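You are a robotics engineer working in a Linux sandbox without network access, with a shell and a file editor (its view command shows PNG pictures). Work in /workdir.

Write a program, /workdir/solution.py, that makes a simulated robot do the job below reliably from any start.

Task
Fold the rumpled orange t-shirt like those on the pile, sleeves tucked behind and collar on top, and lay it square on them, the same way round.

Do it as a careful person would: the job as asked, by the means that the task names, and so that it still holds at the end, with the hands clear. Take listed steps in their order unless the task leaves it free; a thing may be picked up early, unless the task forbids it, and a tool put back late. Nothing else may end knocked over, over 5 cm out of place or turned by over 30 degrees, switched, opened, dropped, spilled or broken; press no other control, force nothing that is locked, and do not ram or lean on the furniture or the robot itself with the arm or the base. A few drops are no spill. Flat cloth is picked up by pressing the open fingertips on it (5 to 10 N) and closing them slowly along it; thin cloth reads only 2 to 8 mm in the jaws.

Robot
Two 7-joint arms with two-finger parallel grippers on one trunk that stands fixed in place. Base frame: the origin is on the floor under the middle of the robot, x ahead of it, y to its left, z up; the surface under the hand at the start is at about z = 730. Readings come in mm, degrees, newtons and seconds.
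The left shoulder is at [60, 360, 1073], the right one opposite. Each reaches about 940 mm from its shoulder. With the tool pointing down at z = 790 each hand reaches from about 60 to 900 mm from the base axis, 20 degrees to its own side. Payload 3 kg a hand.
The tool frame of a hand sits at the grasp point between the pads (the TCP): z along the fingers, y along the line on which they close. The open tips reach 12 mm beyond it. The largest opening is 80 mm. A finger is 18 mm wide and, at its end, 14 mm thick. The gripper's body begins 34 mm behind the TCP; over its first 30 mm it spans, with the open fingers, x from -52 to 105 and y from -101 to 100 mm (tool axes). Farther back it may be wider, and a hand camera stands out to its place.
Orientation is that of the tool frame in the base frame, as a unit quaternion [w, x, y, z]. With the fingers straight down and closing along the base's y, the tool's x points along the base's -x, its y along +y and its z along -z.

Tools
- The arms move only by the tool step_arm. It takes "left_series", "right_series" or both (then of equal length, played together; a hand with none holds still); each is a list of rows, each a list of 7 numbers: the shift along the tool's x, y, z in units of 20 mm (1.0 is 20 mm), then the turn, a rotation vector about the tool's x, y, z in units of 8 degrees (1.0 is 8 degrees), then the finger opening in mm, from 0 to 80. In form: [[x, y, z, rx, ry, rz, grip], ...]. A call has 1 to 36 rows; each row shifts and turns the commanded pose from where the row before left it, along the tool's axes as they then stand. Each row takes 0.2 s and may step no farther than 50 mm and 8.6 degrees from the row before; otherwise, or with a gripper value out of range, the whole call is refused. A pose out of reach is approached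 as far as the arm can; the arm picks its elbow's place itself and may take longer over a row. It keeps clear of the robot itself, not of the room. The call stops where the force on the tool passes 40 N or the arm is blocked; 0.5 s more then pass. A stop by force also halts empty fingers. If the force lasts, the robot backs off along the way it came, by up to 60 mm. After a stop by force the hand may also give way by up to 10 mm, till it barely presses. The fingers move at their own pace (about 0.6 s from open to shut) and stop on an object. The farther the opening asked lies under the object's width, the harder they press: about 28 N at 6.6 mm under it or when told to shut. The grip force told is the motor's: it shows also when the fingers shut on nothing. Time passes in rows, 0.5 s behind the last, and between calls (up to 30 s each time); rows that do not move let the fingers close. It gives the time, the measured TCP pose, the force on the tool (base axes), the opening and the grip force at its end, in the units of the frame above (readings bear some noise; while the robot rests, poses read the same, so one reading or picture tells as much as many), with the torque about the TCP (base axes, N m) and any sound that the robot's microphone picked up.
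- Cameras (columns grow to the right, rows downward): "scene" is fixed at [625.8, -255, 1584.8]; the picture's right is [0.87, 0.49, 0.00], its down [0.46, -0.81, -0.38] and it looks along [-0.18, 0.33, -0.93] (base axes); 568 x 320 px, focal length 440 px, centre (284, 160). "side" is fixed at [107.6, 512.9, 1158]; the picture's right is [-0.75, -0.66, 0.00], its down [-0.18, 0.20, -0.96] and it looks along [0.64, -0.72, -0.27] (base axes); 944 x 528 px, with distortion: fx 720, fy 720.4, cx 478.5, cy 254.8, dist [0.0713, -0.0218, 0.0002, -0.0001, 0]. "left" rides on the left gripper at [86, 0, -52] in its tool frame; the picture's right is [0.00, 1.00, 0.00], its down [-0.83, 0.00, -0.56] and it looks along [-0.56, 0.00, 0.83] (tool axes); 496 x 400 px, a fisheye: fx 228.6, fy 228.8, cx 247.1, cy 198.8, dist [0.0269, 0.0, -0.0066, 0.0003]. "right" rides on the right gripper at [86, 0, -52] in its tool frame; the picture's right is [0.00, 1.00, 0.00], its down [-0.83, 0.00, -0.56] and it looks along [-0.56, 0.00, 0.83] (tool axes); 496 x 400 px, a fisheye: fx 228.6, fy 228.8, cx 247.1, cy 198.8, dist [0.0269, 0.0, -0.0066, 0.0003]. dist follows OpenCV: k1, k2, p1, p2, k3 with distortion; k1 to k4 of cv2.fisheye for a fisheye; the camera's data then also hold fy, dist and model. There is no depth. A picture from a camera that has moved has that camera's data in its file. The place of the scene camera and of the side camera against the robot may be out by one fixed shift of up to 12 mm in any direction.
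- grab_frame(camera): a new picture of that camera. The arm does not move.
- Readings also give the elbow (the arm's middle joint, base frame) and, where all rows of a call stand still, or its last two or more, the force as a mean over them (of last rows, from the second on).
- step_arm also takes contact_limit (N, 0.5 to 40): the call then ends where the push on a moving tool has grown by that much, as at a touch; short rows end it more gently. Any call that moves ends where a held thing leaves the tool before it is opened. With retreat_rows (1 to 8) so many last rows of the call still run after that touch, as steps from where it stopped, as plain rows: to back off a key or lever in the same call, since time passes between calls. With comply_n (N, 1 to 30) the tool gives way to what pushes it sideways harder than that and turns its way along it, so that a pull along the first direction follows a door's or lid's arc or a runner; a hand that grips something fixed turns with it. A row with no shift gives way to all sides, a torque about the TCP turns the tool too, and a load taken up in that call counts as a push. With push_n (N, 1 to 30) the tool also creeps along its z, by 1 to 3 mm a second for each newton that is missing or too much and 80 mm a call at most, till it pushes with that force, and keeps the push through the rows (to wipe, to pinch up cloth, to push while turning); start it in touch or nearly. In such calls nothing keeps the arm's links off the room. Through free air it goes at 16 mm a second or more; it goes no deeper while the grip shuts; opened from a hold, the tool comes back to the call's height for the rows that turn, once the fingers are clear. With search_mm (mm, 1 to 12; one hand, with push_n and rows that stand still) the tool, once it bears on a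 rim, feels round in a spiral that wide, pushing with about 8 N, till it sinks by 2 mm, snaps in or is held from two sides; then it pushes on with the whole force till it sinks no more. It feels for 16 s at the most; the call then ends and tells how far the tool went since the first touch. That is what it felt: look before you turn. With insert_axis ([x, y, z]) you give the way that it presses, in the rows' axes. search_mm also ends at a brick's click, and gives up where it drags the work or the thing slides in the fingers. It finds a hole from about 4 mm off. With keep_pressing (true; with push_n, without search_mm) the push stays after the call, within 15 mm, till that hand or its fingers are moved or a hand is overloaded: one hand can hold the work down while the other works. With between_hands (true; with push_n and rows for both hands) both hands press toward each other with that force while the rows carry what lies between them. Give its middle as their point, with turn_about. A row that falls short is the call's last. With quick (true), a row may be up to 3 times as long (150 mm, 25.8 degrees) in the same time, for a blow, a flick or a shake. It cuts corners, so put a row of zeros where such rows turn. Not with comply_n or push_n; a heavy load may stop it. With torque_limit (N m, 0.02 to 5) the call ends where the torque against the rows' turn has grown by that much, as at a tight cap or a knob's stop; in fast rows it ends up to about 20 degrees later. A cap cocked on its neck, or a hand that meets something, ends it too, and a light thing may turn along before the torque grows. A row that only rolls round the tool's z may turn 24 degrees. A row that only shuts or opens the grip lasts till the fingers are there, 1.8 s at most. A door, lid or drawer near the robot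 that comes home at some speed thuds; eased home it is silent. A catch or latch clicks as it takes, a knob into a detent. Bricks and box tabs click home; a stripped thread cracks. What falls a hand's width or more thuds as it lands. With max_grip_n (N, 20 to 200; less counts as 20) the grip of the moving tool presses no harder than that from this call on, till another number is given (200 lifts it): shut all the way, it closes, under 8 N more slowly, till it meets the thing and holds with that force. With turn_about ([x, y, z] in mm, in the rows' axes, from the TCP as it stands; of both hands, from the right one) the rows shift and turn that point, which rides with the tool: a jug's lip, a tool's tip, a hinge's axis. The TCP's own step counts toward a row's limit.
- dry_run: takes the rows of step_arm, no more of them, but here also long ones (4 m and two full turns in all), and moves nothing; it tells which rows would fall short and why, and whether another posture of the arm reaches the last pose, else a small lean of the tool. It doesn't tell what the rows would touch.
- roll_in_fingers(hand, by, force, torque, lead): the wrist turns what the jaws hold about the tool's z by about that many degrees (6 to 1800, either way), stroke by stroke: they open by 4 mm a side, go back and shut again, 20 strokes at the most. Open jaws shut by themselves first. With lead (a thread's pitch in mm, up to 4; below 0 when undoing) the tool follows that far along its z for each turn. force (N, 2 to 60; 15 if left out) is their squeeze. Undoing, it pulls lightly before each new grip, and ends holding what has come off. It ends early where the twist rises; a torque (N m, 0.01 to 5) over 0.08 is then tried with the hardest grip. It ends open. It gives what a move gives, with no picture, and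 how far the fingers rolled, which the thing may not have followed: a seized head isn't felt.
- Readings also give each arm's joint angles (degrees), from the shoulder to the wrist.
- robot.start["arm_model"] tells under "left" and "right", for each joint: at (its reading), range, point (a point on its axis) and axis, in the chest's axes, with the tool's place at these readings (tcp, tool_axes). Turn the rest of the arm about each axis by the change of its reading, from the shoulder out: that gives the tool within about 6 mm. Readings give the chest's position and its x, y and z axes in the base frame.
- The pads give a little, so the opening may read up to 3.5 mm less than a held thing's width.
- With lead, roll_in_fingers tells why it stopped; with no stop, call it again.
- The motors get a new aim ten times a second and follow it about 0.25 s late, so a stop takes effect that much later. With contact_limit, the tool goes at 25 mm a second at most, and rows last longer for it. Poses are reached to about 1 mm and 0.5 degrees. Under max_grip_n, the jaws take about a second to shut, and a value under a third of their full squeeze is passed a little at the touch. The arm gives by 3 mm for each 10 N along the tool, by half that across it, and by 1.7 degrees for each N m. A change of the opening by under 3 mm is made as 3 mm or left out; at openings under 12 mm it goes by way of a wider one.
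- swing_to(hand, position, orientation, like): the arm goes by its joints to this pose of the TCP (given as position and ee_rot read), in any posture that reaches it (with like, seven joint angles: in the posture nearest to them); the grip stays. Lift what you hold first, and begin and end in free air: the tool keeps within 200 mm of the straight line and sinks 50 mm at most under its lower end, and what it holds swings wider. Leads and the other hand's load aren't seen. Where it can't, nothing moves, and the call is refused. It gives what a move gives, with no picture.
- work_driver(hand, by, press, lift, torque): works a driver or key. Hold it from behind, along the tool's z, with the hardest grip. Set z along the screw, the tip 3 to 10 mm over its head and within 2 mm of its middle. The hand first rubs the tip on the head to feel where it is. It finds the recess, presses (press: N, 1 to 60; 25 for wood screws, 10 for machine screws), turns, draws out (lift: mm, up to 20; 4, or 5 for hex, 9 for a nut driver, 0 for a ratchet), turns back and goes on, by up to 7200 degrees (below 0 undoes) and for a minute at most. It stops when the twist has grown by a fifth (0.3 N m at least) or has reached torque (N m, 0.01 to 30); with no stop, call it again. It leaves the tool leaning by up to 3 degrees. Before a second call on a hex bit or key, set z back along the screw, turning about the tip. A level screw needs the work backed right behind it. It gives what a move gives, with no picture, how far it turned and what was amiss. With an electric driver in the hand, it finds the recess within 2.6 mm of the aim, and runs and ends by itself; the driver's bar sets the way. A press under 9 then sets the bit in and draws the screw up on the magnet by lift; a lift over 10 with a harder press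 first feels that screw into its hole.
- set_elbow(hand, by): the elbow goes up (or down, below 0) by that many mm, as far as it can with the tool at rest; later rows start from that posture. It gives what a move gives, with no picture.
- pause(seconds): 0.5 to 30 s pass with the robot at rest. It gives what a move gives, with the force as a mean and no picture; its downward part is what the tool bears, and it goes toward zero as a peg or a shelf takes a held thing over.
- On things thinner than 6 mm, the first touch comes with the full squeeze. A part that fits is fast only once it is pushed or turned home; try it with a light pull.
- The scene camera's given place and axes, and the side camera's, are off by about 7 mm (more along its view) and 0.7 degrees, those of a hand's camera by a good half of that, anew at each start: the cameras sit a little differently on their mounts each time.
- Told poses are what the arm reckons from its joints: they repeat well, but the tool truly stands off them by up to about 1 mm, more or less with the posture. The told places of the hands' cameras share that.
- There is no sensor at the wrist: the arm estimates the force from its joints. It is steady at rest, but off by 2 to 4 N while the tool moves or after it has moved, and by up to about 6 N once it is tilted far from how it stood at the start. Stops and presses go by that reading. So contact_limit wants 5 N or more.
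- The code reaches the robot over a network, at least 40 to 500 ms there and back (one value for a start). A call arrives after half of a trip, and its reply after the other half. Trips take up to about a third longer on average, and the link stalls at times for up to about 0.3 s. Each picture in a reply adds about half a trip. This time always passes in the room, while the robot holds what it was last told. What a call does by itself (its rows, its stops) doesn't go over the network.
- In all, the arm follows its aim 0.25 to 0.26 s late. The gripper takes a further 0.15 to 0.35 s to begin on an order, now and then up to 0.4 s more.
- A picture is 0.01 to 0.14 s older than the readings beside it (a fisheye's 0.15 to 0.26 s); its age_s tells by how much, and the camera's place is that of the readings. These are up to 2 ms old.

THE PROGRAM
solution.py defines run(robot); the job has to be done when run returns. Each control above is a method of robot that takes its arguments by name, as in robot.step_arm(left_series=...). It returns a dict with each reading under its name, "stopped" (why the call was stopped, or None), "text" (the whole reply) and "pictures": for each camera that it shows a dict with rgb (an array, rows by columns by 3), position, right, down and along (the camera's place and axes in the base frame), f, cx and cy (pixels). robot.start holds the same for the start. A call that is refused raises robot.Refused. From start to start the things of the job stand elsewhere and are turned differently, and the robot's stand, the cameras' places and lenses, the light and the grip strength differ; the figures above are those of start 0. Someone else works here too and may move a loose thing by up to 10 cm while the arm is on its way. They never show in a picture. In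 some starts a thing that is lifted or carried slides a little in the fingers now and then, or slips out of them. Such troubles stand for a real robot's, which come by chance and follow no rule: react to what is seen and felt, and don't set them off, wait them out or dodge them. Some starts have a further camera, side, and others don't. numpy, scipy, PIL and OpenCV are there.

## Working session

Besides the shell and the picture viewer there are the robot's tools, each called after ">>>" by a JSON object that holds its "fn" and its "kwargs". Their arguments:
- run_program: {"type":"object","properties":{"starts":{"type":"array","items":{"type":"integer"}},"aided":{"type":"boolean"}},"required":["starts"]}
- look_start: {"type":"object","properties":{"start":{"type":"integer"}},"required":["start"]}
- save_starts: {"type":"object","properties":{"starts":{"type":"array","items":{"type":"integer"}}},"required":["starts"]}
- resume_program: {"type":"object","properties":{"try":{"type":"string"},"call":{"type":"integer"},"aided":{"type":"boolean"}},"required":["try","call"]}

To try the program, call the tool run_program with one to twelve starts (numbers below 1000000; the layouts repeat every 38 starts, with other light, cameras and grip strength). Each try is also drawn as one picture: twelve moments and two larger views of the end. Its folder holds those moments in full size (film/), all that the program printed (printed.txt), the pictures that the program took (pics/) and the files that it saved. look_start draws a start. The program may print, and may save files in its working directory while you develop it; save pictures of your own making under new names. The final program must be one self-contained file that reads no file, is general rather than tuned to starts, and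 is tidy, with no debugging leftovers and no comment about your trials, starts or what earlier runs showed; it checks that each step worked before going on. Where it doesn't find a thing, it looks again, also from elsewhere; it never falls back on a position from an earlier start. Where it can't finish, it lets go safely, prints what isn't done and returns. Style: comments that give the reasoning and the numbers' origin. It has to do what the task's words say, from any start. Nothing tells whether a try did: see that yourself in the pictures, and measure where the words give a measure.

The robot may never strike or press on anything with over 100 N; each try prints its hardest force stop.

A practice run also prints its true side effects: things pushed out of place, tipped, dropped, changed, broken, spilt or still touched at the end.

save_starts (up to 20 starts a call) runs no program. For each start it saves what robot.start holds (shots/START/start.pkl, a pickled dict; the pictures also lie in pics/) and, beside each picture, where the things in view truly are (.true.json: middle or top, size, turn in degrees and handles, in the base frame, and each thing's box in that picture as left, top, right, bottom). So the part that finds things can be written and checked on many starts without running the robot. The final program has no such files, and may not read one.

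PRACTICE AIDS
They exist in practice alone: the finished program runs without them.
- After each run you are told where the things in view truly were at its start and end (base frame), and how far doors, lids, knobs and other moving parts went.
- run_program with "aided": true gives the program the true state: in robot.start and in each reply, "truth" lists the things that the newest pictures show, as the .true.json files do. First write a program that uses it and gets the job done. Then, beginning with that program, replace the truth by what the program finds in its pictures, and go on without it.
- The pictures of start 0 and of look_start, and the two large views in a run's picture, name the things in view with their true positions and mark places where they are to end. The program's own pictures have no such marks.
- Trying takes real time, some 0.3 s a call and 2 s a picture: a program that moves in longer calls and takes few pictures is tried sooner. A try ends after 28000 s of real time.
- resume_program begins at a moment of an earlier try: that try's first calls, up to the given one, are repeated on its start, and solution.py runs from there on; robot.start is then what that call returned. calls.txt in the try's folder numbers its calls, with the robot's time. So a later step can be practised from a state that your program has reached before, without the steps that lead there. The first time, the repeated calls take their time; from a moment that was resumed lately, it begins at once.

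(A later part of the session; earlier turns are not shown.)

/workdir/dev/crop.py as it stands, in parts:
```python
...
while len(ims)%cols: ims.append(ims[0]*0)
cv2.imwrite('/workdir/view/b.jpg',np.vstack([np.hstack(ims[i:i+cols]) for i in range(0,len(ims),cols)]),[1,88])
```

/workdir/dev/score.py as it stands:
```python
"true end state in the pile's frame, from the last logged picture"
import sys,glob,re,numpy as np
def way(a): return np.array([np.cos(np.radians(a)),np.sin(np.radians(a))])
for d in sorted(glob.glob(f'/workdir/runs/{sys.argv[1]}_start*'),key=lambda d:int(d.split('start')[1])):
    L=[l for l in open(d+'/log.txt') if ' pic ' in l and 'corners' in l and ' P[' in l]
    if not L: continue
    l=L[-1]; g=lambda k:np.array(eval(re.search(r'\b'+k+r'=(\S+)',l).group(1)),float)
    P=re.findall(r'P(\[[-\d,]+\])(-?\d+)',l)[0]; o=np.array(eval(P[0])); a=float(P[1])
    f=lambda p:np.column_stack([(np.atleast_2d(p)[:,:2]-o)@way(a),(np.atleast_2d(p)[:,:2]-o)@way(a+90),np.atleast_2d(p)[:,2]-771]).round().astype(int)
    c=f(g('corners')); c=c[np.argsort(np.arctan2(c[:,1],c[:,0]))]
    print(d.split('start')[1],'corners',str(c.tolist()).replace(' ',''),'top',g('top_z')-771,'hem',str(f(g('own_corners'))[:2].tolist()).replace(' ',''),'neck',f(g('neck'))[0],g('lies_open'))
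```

```bash
cd /workdir; for n in 0 1 2 3 6 7 10 11 13 16 26 28; do echo "== $n $(grep -h '^zigzag' runs/016_start$n/log.txt)"; grep -h '^strip\|^line' runs/016_start$n/log.txt | sed -n '2,3p' | cut -c1-260; done; python3 dev/score.py 016; python3 dev/sheet.py 016 all 'd08_strip|s07_hang' 6 320 0.45
```

```text
== 0 zigzag 212 0 0
line tip [ 6. 60.] top [ 30. 112.] corner [491. 157.] hem [494.  79.]
strip [480.  86.] 89.5 length 492 near [91.0, 93.0, 96.0, 94.0, 93.0, 94.0, 90.0] far [-96.0, -94.0, -91.0, -93.0, -94.0, -93.0, -95.0] widths [187.0, 187.0, 187.0, 187.0, 187.0, 187.0, 185.0] print [([82.0, -3.0], 5.9)]
== 1 zigzag 190 0 0
line tip [ 8. 56.] top [ 27. 112.] corner [479. 173.] hem [480.  95.]
strip [591. 176.] 91.8 length 479 near [85.0, 85.0, 85.0, 86.0, 96.0, 90.0, 79.0] far [-86.0, -86.0, -86.0, -83.0, -83.0, -87.0, -88.0] widths [171.0, 171.0, 171.0, 169.0, 179.0, 177.0, 167.0] print [([79.0, -3.0], -1.9)]
== 2 zigzag 212 15 0
line tip [15. 52.] top [ 37. 106.] corner [484. 167.] hem [488.  89.]
strip [574. 254.] 88.3 length 476 near [106.0, 103.0, 103.0, 103.0, 99.0, 104.0, 87.0] far [-105.0, -104.0, -102.0, -100.0, -99.0, -97.0, -96.0] widths [211.0, 207.0, 205.0, 203.0, 198.0, 201.0, 183.0] print []
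== 3 zigzag 190 15 0
line tip [13. 46.] top [ 33. 100.] corner [478. 175.] hem [484.  97.]
== 6 zigzag 212 0 15
line tip [ 4. 57.] top [ 29. 109.] corner [486. 174.] hem [493.  96.]
strip [346.  46.] 91.5 length 493 near [76.0, 87.0, 93.0, 99.0, 99.0, 98.0, 83.0] far [-85.0, -86.0, -90.0, -90.0, -90.0, -93.0, -96.0] widths [161.0, 173.0, 183.0, 189.0, 189.0, 191.0, 179.0] print [([70.0, -5.0], 14.1)]
== 7 zigzag 190 0 15
line tip [ 4. 53.] top [ 28. 107.] corner [409. 241.] hem [433. 163.]
== 10 zigzag 212 15 15
line tip [ 9. 56.] top [ 32. 109.] corner [479. 175.] hem [482.  97.]
strip [356. 177.] 89.5 length 480 near [94.0, 96.0, 96.0, 95.0, 95.0, 98.0, 94.0] far [-93.0, -95.0, -95.0, -96.0, -96.0, -95.0, -95.0] widths [187.0, 191.0, 191.0, 191.0, 191.0, 193.0, 189.0] print [([79.0, -9.0], 19.1)]
== 11 zigzag 190 15 15
line tip [ 6. 54.] top [ 24. 110.] corner [460. 176.] hem [466.  98.]
strip [637. 223.] 89.9 length 465 near [87.0, 88.0, 92.0, 98.0, 98.0, 92.0, 82.0] far [-88.0, -91.0, -91.0, -91.0, -89.0, -89.0, -91.0] widths [175.0, 179.0, 183.0, 189.0, 187.0, 181.0, 173.0] print [([80.0, 2.0], 7.6)]
== 13 zigzag 212 0 30
line tip [ 8. 62.] top [ 32. 116.] corner [467. 179.] hem [476. 101.]
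strip [473.  61.] 89.9 length 471 near [91.0, 93.0, 93.0, 95.0, 94.0, 92.0, 84.0] far [-94.0, -94.0, -94.0, -94.0, -91.0, -89.0, -91.0] widths [185.0, 187.0, 187.0, 189.0, 185.0, 181.0, 175.0] print []
== 16 zigzag 190 0 30
line tip [ 9. 50.] top [ 29. 104.] corner [485. 174.] hem [487.  96.]
strip [529.  82.] 90.8 length 486 near [86.0, 89.0, 92.0, 95.0, 96.0, 92.0, 83.0] far [-89.0, -92.0, -91.0, -90.0, -89.0, -90.0, -92.0] widths [175.0, 181.0, 183.0, 185.0, 185.0, 182.0, 175.0] print [([79.0, -10.0], 4.2)]
== 26 zigzag 212 15 30
line tip [ 9. 58.] top [ 39. 108.] corner [492. 172.] hem [494.  94.]
strip [392. 142.] 90.5 length 481 near [98.0, 97.0, 99.0, 98.0, 100.0, 101.0, 93.0] far [-97.0, -98.0, -100.0, -99.0, -95.0, -96.0, -98.0] widths [195.0, 195.0, 199.0, 197.0, 195.0, 197.0, 191.0] print [([84.0, -12.0], 11.9)]
== 28 zigzag 190 15 30
line tip [ 6. 58.] top [ 30. 112.] corner [483. 176.] hem [490.  98.]
strip [360. 295.] 89.5 length 485 near [85.0, 87.0, 88.0, 90.0, 91.0, 92.0, 86.0] far [-82.0, -86.0, -91.0, -91.0, -88.0, -85.0, -89.0] widths [167.0, 173.0, 179.0, 181.0, 179.0, 177.0, 175.0] print [([81.0, 13.0], 1.1)]
0 corners [[-122,-90,17],[84,-141,-8],[117,82,33],[-119,95,25]] top 43.0 hem [[85,71,29],[55,-117,-31]] neck [102  37   9] 0.3
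1 corners [[154,114,-29],[404,497,-27],[304,594,-26],[7,207,-37]] top -11.0 hem [[61,177,-39],[116,141,-36]] neck [328 556 -36] 0.46
2 corners [[-10,202,-23],[-239,598,-28],[-382,543,-29],[-199,98,-34]] top -9.0 hem [[-167,118,-39],[-78,167,-40]] neck [-328  555  -39] 0.53
3 corners [[190,368,-31],[152,721,-39],[-21,847,-39],[-169,378,-13]] top 13.0 hem [[66,477,-39],[-143,364,-9]] neck [168 663 -39] 0.63
6 corners [[-121,-92,15],[94,-114,10],[108,117,6],[-103,99,5]] top 51.0 hem [[55,108,-20],[80,-38,14]] neck [141  10  28] 0.32
7 corners [[-112,322,-33],[-367,567,-39],[-590,543,-35],[-309,96,-14]] top 19.0 hem [[-284,381,-39],[-307,104,-21]] neck [-320  528  -39] 0.63
10 corners [[-111,-101,5],[105,-102,11],[110,103,20],[-109,101,17]] top 47.0 hem [[92,78,5],[61,-113,-14]] neck [122  18   1] 0.3
11 corners [[-420,622,-27],[-207,229,-39],[-561,566,-26],[-351,133,-29]] top -10.0 hem [[-315,160,-39],[-256,218,-37]] neck [-528  572  -36] 0.48
13 corners [[-107,-89,16],[107,-107,6],[108,126,-5],[-100,100,13]] top 48.0 hem [[88,97,11],[74,-64,3]] neck [129  16 -14] 0.3
16 corners [[-117,-97,18],[87,-124,-3],[97,101,21],[-114,88,20]] top 45.0 hem [[73,61,12],[64,-74,6]] neck [110   8   2] 0.29
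26 corners [[-115,-104,18],[86,-102,23],[122,65,22],[-111,99,22]] top 45.0 hem [[78,57,7],[72,-53,7]] neck [113   7   2] 0.28
28 corners [[-149,727,-27],[-90,274,-31],[-302,732,-34],[-265,243,-38]] top -16.0 hem [[-191,254,-39],[-145,271,-40]] neck [-260  724  -35] 0.49
```

View /workdir/view/a.jpg

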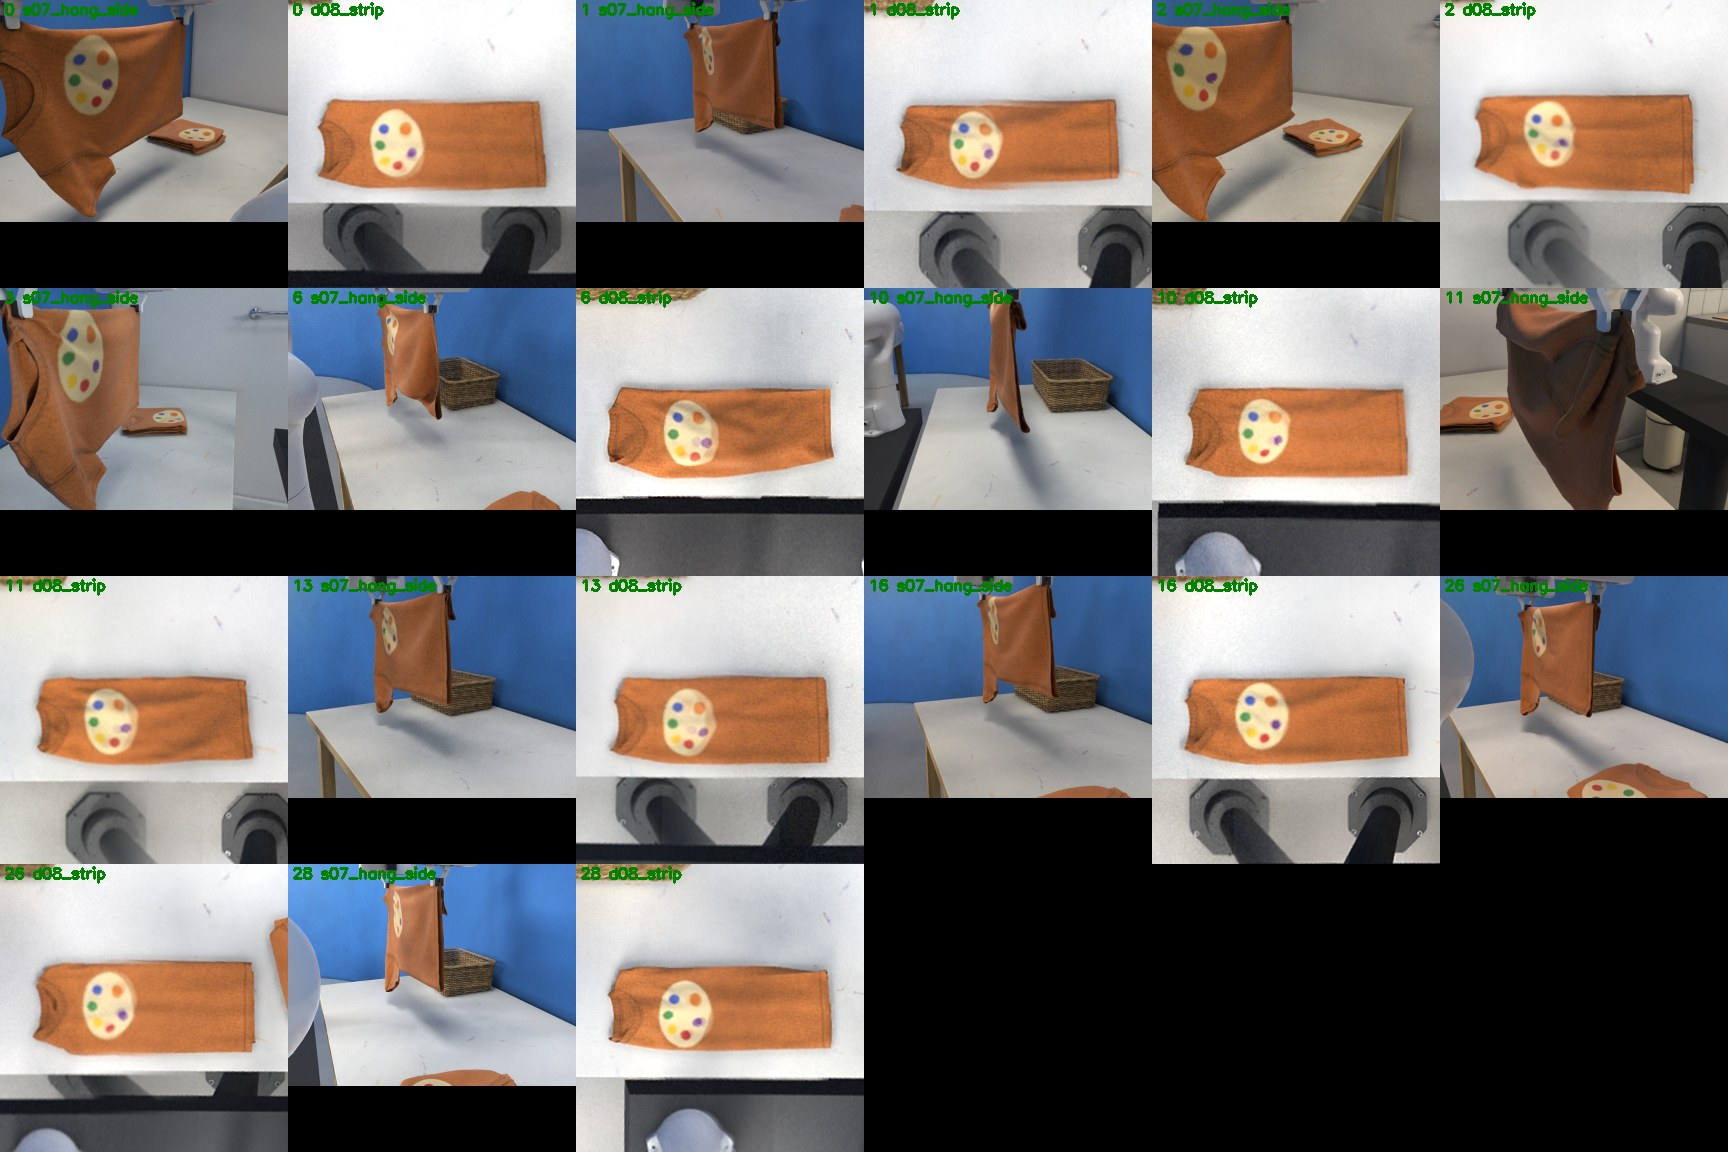

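```bash
cd /workdir && python3 dev/sheet.py 016 0,6,10,13,16,26 'carry_side|placed_side|_end' 5 190 0.95
```

```text
(no output)
```

View /workdir/view/a.jpg

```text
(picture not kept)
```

```bash
cd /workdir && ls runs/016_start26/film runs/016_start26/pics | head -80; python3 - <<'EOF'
import cv2,numpy as np
ims=[]
for n,(x,y) in {13:(620,400),16:(470,460),26:(600,470),6:(520,420),10:(500,470),0:(690,320)}.items():
    for f in ('s10_carry_side','s13_end_side'):
        im=cv2.imread(f'runs/016_start{n}/{f}.jpg'); print(n,im.shape)
        hsv=cv2.cvtColor(im,cv2.COLOR_BGR2HSV); m=(hsv[...,0]<16)&(hsv[...,1]>140)&(hsv[...,2]>70)
        m=cv2.morphologyEx(m.astype(np.uint8),cv2.MORPH_OPEN,np.ones((7,7)))
        ys,xs=np.nonzero(m); cx,cy=(xs.min()+xs.max())//2,(ys.min()+ys.max())//2; r=int(max(np.ptp(xs),np.ptp(ys))*0.55)
        p=cv2.copyMakeBorder(im,400,400,400,400,0)[cy+400-r:cy+400+r,cx+400-r:cx+400+r]
        p=cv2.resize(p,(440,440),interpolation=cv2.INTER_CUBIC); cv2.putText(p,str(n),(5,20),0,.7,(0,255,0),2); ims.append(p)
cv2.imwrite('view/b.jpg',np.vstack([np.hstack(ims[i:i+4]) for i in range(0,12,4)]))
EOF
```

```text
runs/016_start26/film:
00_0s.png
01_20s.png
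02_34s.png
03_57s.png
04_70s.png
05_86s.png
06_101s.png
07_123s.png
08_138s.png
09_169s.png
10_174s.png
11_186s.png

runs/016_start26/pics:
000_left.json
000_left.png
000_right.json
000_right.png
000_scene.json
000_scene.png
000_side.json
000_side.png
002_left.json
002_left.png
003_right.json
003_right.png
006_left.json
006_left.png
007_right.json
007_right.png
017_right.json
017_right.png
029_left.json
029_left.png
043_left.json
043_left.png
044_right.json
044_right.png
059_left.json
059_left.png
060_right.json
060_right.png
070_side.json
070_side.png
077_left.json
077_left.png
078_right.json
078_right.png
083_right.json
083_right.png
086_left.json
086_left.png
087_right.json
087_right.png
098_side.json
098_side.png
099_scene.json
099_scene.png
101_side.json
101_side.png
102_scene.json
102_scene.png
109_right.json
109_right.png
110_side.json
110_side.png
111_scene.json
111_scene.png
13 (528, 944, 3)
13 (528, 944, 3)
16 (528, 944, 3)
16 (528, 944, 3)
26 (528, 944, 3)
26 (528, 944, 3)
6 (528, 944, 3)
6 (528, 944, 3)
10 (528, 944, 3)
10 (528, 944, 3)
0 (528, 944, 3)
0 (528, 944, 3)
```

View /workdir/view/b.jpg

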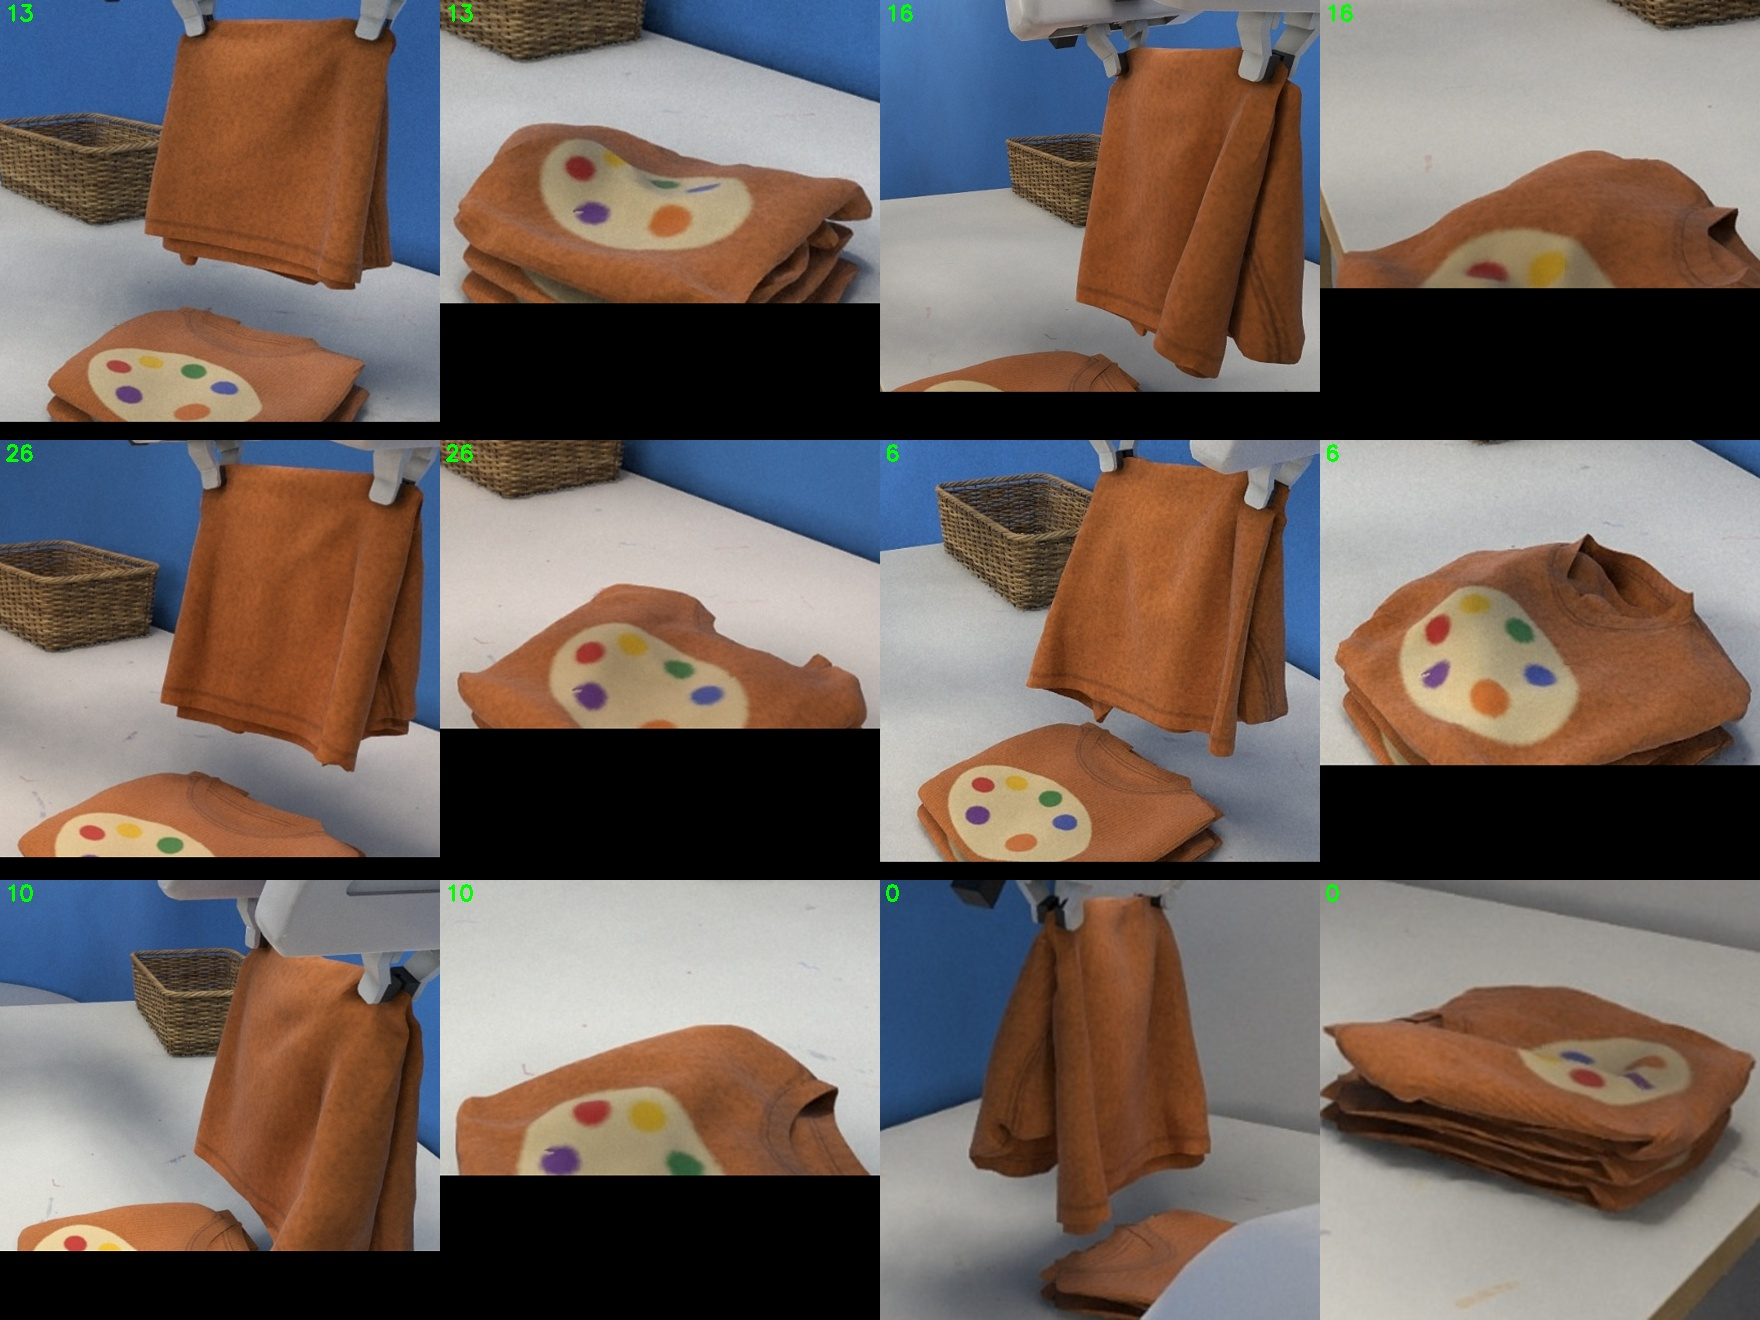

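```bash
cd /workdir && for n in 0 11 1 2 28; do echo "=== $n"; grep -v '^  \|Traceback\| pic ' runs/016_start$n/log.txt | tail -n 12 | cut -c1-330; done
```

```text
=== 0
#89 [1234s t=221.8] swin 0 {'hand': 'left'} | l [430,560,1130] F[-2,-2,-1] w36.3 q[-26,-24,-2,135,-1,69,-118] 
#90 [1236s t=223.9] step 6  | r [501,-384,1069] F[1,0,1] w79.9 q[-9,-17,12,138,-19,61,-77] 
return 184 4 0.0
route 484 [(180, np.float64(184.39020890090302))]
shove 180 184 right 23 [ 340. -367.  747.]
#94 [1242s t=229.7] step 14  | r [340,-368,930] F[2,1,1] w79.9 q[-17,-33,19,171,14,48,-13] 
#95 dry every row is in reach
PERFORM shove 36 {(0.0,): inf}
#96 [1247s t=232.7] step 9  | r [339,-367,747] F[2,1,1] w79.9 q[-2,18,-6,171,-21,-8,12] 
#97 [1280s t=237.7] step 19  | r [406,-366,748] F[-2,0,0] w79.9 q[-78,42,52,154,-134,28,95] stopped in row 8 (right hand): the force on the tool passed its limit at 40 N (the readings are from after the stop); the commanded pose is now the measured one
<run_path>.Trouble: a move fell short: stopped in row 8 (right hand): the force on the tool passed its limit at 40 N (the readings are from after the stop); the commanded pose is now the measured one

=== 11
strip [637. 223.] 89.9 length 465 near [87.0, 88.0, 92.0, 98.0, 98.0, 92.0, 82.0] far [-88.0, -91.0, -91.0, -91.0, -89.0, -89.0, -91.0] widths [175.0, 179.0, 183.0, 189.0, 187.0, 181.0, 173.0] print [([80.0, 2.0], 7.6)]
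#57 [872s t=126.3] step 6  | l [431,561,1131] F[0,1,0] w79.6 q[-37,-25,8,135,3,70,-121] 
#58 [874s t=129.5] step 9  | r [800,-322,1073] F[3,1,-2] w80.1 q[23,42,-26,61,-4,81,-86] 
pile [ 804. -303.] -28.0
route 1652 [(0, 240)]
shove 0 240 right 92 [ 942. -376.  747.]
#60 [879s t=134.1] step 17  | r [941,-375,929] F[2,-1,-1] w80.1 q[12,69,-29,43,34,47,17] 
#61 dry every row is in reach
PERFORM shove 36 {(0.0,): inf}
#62 [882s t=136.4] step 9  | r [942,-377,785] F[2,2,-1] w80.1 q[10,82,-22,42,37,23,11] stopped in row 8 (right hand): the force on the tool passed its limit at 40 N (the readings are from after the stop); the commanded pose is now the measured one
<run_path>.Trouble: a move fell short: stopped in row 8 (right hand): the force on the tool passed its limit at 40 N (the readings are from after the stop); the commanded pose is now the measured one

=== 1
#91 [1006s t=210.3] swin 0 {'hand': 'left'} | l [509,303,950] F[-2,-1,-3] w44.1 q[-92,79,99,151,-97,74,65] 
#92 [1008s t=212.4] swin 0 {'hand': 'right'} | r [672,48,950] F[-1,0,-2] w43.5 q[32,35,4,88,-11,48,-141] 
#93 dry left hand would fall short: row 2, 3, 7, 8, 9, 10 (row 2: the arm would meet the other arm; short by 12.0 mm and 0.0 degrees; no clear posture reaches the last pose from here; it does with the tool tu
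#94 [1016s t=215.0] swin 0 {'hand': 'right'} | r [672,48,950] F[0,1,-2] w43.5 q[4,43,39,86,-39,55,-126] 
#95 dry left hand would fall short: row 2, 7, 8, 9, 10 (row 2: the arm would meet the other arm; short by 11.0 mm and 0.0 degrees; no clear posture reaches the last pose from here; it does with the tool turne
#96 [1023s t=221.2] swin 0 {'hand': 'left'} | l [509,302,950] F[-1,2,-2] w44.1 q[39,-11,-37,157,-40,13,40] 
#97 [1025s t=223.5] swin 0 {'hand': 'right'} | r [672,48,950] F[0,1,-2] w43.5 q[36,35,-1,88,-7,47,-143] 
PERFORM carry 34 {(0.0, 0.0): 2, (0.0, 0.5): 2, (0.5, 0.0): 2, (0.0, 1.0): 2, (0.5, 0.5): 2, (1.0, 0.0): 2, (0.5, 1.0): 2, (1.0, 0.5): 2, (1.0, 1.0): 2}
pitch {'left': np.float64(22.0), 'right': np.float64(-11.0)}
#98 [1028s t=226.4] step 4  | l [509,208,863] F[-1,0,0] w44.1 q[46,11,-34,150,-50,0,67] | r [674,138,861] F[0,0,-1] w43.5 q[17,62,38,65,-47,59,-121] stopped in row 4 (left hand): the arm was blocked (arm near the other arm); the commanded pose is now the measured one left hand out of reach, approached as far as the arm can: row 
<run_path>.Trouble: a move fell short: stopped in row 4 (left hand): the arm was blocked (arm near the other arm); the commanded pose is now the measured one

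=== 2
#91 [1074s t=217.7] swin 0 {'hand': 'left'} | l [492,386,950] F[1,-2,1] w43.8 q[-109,77,99,155,-93,67,49] 
#92 [1076s t=219.7] swin 0 {'hand': 'right'} | r [656,121,950] F[2,2,2] w44.0 q[33,37,10,91,-52,36,-100] 
#93 dry left hand would fall short: row 2, 19, 20, 21, 22 (row 2: the arm would meet the other arm; short by 61.0 mm and 0.0 degrees; no clear posture reaches the last pose from here)
#94 [1082s t=222.0] swin 0 {'hand': 'right'} | r [656,121,950] F[0,1,0] w44.0 q[11,44,40,89,-74,49,-93] 
#95 dry left hand would fall short: row 2 (row 2: the arm would meet the other arm; short by 35.0 mm and 0.0 degrees; no clear posture reaches the last pose from here)
#96 [1089s t=226.8] swin 0 {'hand': 'left'} | l [492,386,950] F[1,-1,1] w43.8 q[-28,-14,30,161,35,11,-32] 
#97 [1091s t=229.2] swin 0 {'hand': 'right'} | r [656,121,950] F[1,1,0] w44.0 q[48,37,-8,92,-38,31,-106] 
PERFORM carry 34 {(0.0, 0.0): 2, (0.0, 0.5): 2, (0.5, 0.0): 2, (0.0, 1.0): 2, (0.5, 0.5): 2, (1.0, 0.0): 2, (0.5, 1.0): 2, (1.0, 0.5): 2, (1.0, 1.0): 2}
pitch {'left': np.float64(22.0), 'right': np.float64(-35.0)}
#98 [1097s t=233.9] step 4  | l [493,316,885] F[2,-2,2] w43.8 q[49,2,-52,159,-45,-4,42] | r [659,187,884] F[2,1,-2] w44.0 q[23,58,34,72,-74,51,-93] stopped in row 4 (left hand): the arm was blocked (arm near the other arm); the commanded pose is now the measured one right hand out of reach, approached as far as the arm can: row 
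<run_path>.Trouble: a move fell short: stopped in row 4 (left hand): the arm was blocked (arm near the other arm); the commanded pose is now the measured one

=== 28
#96 [912s t=191.8] swin 0 {'hand': 'left'} | l [277,426,950] F[-1,0,0] w55.6 q[-130,81,113,165,-55,102,36] 
#97 [914s t=193.8] swin 0 {'hand': 'right'} | r [440,165,950] F[1,1,-2] w56.1 q[27,33,29,93,-3,67,-125] 
#98 dry left hand would fall short: row 2 (row 2: the arm would meet the other arm; short by 13.0 mm and 0.0 degrees; no clear posture reaches the last pose from here; it does with the tool turned by [19.0, -
#99 [918s t=195.8] swin 0 {'hand': 'right'} | r [441,164,950] F[-2,2,0] w56.1 q[0,56,69,91,-38,76,-105] 
#100 dry left hand would fall short: row 2, 3 (row 2: the arm would meet the other arm; short by 30.0 mm and 1.0 degrees; no clear posture reaches the last pose from here; it does with the tool turned by [19.0
#101 [924s t=201.3] swin 0 {'hand': 'left'} | l [277,426,950] F[-1,1,0] w55.6 q[18,-45,-36,170,-28,72,8] 
#102 [926s t=203.6] swin 0 {'hand': 'right'} | r [441,165,950] F[0,2,-2] w56.1 q[38,31,15,93,5,67,-130] 
PERFORM carry 34 {(0.0, 0.0): 2, (0.0, 0.5): 2, (0.5, 0.0): 2, (0.0, 1.0): 2, (0.5, 0.5): 2, (1.0, 0.0): 2, (0.5, 1.0): 2, (1.0, 0.5): 2, (1.0, 1.0): 2}
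pitch {'left': np.float64(-18.0), 'right': np.float64(16.0)}
#103 [930s t=206.7] step 4  | l [276,337,868] F[-1,0,1] w55.6 q[36,-21,-35,171,-14,53,16] | r [440,260,860] F[0,1,-1] w56.1 q[18,80,74,65,-58,84,-102]  left hand out of reach, approached as far as the arm can: row 3 (row 3: the arm would meet the other arm; short by 11.0 mm and 0.0 degrees)
<run_path>.Trouble: a move fell short: out of reach
```

```bash
cd /workdir && python3 dev/crop.py 3 runs/016_start3/d06_turned.png runs/016_start7/d05_laid.png runs/016_start7/d06_turned.png 2>&1 | tail -1; cat dev/crop.py; ls runs/016_start3/pics | tail -4; ls runs/016_start7/pics | tail -4; python3 - <<'EOF'
import cv2,glob,numpy as np
ims=[]
for n in (3,7):
    fs=sorted(glob.glob(f'/workdir/runs/016_start{n}/pics/*.png'))[-2:]
    ims+= [cv2.imread(f) for f in fs]
a=np.hstack(ims)
b=[cv2.resize(cv2.imread(f)[100:500,200:700],(496,400)) for f in ('/workdir/runs/016_start3/d01_survey.png','/workdir/runs/016_start7/d04_diag.png','/workdir/runs/016_start7/d05_laid.png','/workdir/runs/016_start7/d06_turned.png')]
cv2.imwrite('/workdir/view/b.jpg',np.vstack([a,np.hstack(b)]))
EOF
```

```text
AttributeError: 'NoneType' object has no attribute 'astype'
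"crop.py cols files...: crops round the orange things of side/scene shots"
import sys,cv2,numpy as np
cols=int(sys.argv[1]); W,H=1800//cols,int(1800//cols*0.75); ims=[]
for f in sys.argv[2:]:
    im=cv2.imread(f); b,g,r=im.astype(float).transpose(2,0,1); m=cv2.morphologyEx(((r>1.55*g)&(g>1.25*b)&(r>50)).astype(np.uint8),cv2.MORPH_OPEN,np.ones((5,5)))
    ys,xs=np.nonzero(m)
    if len(xs)<50: continue
    cx,cy=(xs.min()+xs.max())/2,(ys.min()+ys.max())/2; k=min(W/(np.ptp(xs)+50),H/(np.ptp(ys)+50))
    o=cv2.warpAffine(im,np.array([[k,0,W/2-k*cx],[0,k,H/2-k*cy]]),(W,H),flags=cv2.INTER_CUBIC)
    cv2.putText(o,f.split('start')[1][:-4],(4,16),0,0.55,(0,200,0),2); ims.append(o)
while len(ims)%cols: ims.append(ims[0]*0)
cv2.imwrite('/workdir/view/b.jpg',np.vstack([np.hstack(ims[i:i+cols]) for i in range(0,len(ims),cols)]),[1,88])
077_left.json
077_left.png
078_right.json
078_right.png
084_left.json
084_left.png
085_right.json
085_right.png[ WARN:0@0.065] global loadsave.cpp:275 findDecoder imread_('/workdir/runs/016_start7/d04_diag.png'): can't open/read file: check file path/integrity
Traceback (most recent call last):
  File "<stdin>", line 7, in <module>
TypeError: 'NoneType' object is not subscriptable
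```

View /workdir/view/b.jpg

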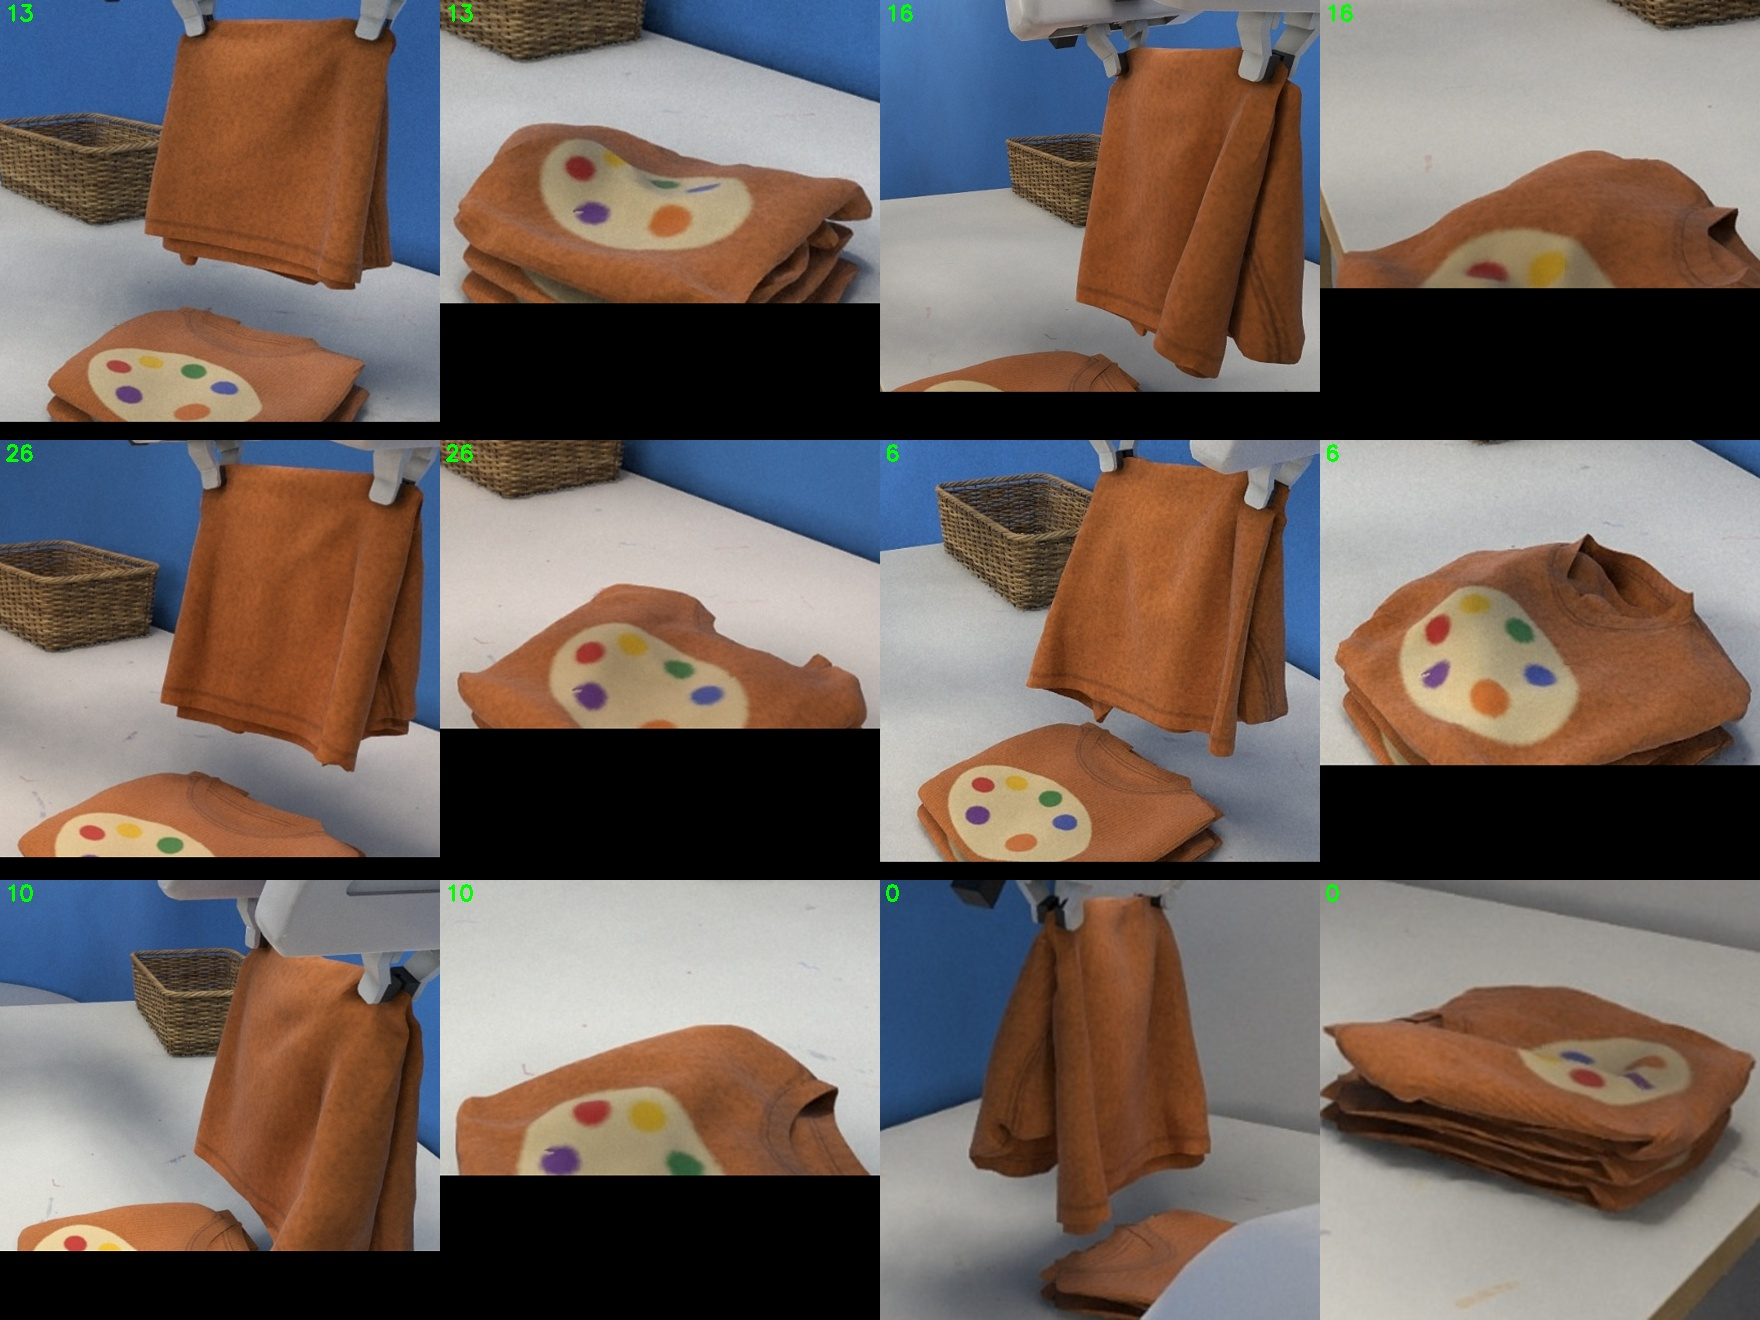

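```bash
cd /workdir && ls runs/016_start7/*.png; grep -v ' pic \|step' runs/016_start7/log.txt | cut -c1-200 | head -40; python3 - <<'EOF'
import cv2,glob,numpy as np
ims=[]
for n in (3,7):
    fs=sorted(glob.glob(f'/workdir/runs/016_start{n}/pics/*.png'))[-2:]
    ims+= [cv2.imread(f) for f in fs]
a=np.hstack(ims)
fs=sorted(glob.glob('/workdir/runs/016_start7/d*.png'))[-4:]
b=[cv2.resize(cv2.imread(f)[100:500,150:650],(496,400)) for f in fs]
cv2.imwrite('/workdir/view/b.jpg',np.vstack([a,np.hstack(b)]))
EOF
```

```text
runs/016_start7/d01_survey.png
runs/016_start7/d02_heap.png
runs/016_start7/d03_tail.png
runs/016_start7/d04_tail.png
runs/016_start7/d05_tail.png
runs/016_start7/d06_diag.png
runs/016_start7/d07_laid.png
runs/016_start7/d08_turned.png
runs/016_start7/film.png
start 7 /workdir/runs/016_start7
route 280 [(-41, 40), (0, 100)]
near 391.0 pile [ 613. -329.] -31.9 left -173 basket 288.0 yc 187 xn 421.0
pinched {'left': 4.0}
tail [528.   2.] 379
tail [586.  44.] 334
tail [558.  -2.] 381
pinched {'right': 4.0}
diagonal 578 -145 [662. 187.] print 7724.0
pinched {'left': 6.8}
laid score 451 angle -79.5 [465. 391.] up False
line tip [ 6. 69.] top [ 43. 137.] corner [470. 144.] hem [468.  88.]
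#40 dry every row is in reach
PERFORM turn_over 36 {(0.0, 0.0): inf}
pinched {'left': 3.6, 'right': 2.4}
#48 [877s t=122.8] swin 0 {'hand': 'right'} | r [551,-13,1130] F[0,-3,-3] w79.6 q[40,9,-4,97,-4,76,-53] 
turned score 485 angle -88.2 [519. 455.] up True
line tip [ 4. 53.] top [ 28. 107.] corner [409. 241.] hem [433. 163.]
zigzag 190 0 15
#52 dry every row is in reach
PERFORM fold_sides 36 {(0.0, 0.0): inf}
pinched {'left': 3.2, 'right': 3.2}
Traceback (most recent call last):
  File "solution.py", line 997, in run
    try: _run(_S['robot'])
         ~~~~^^^^^^^^^^^^^
  File "solution.py", line 943, in run
    frame, strip = job.measure_strip()
                   ~~~~~~~~~~~~~~~~~^^
  File "solution.py", line 786, in measure_strip
    far, near = (side_line(frame, strip, side, stations) for side in (-1, 1))
    ^^^^^^^^^
  File "solution.py", line 786, in <genexpr>
    far, near = (side_line(frame, strip, side, stations) for side in (-1, 1))
                 ~~~~~~~~~^^^^^^^^^^^^^^^^^^^^^^^^^^^^^^
  File "solution.py", line 535, in side_line
    return np.array([frame.local(edge_point(mask, frame.place(s, 0), side * frame.across))[1] for s in stations])
                                 ~~~~~~~~~~^^^^^^^^^^^^^^^^^^^^^^^^^^^^^^^^^^^^^^^^^^^^^^
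  File "solution.py", line 498, in edge_point
    raise Trouble("no cloth where it should lie")
```

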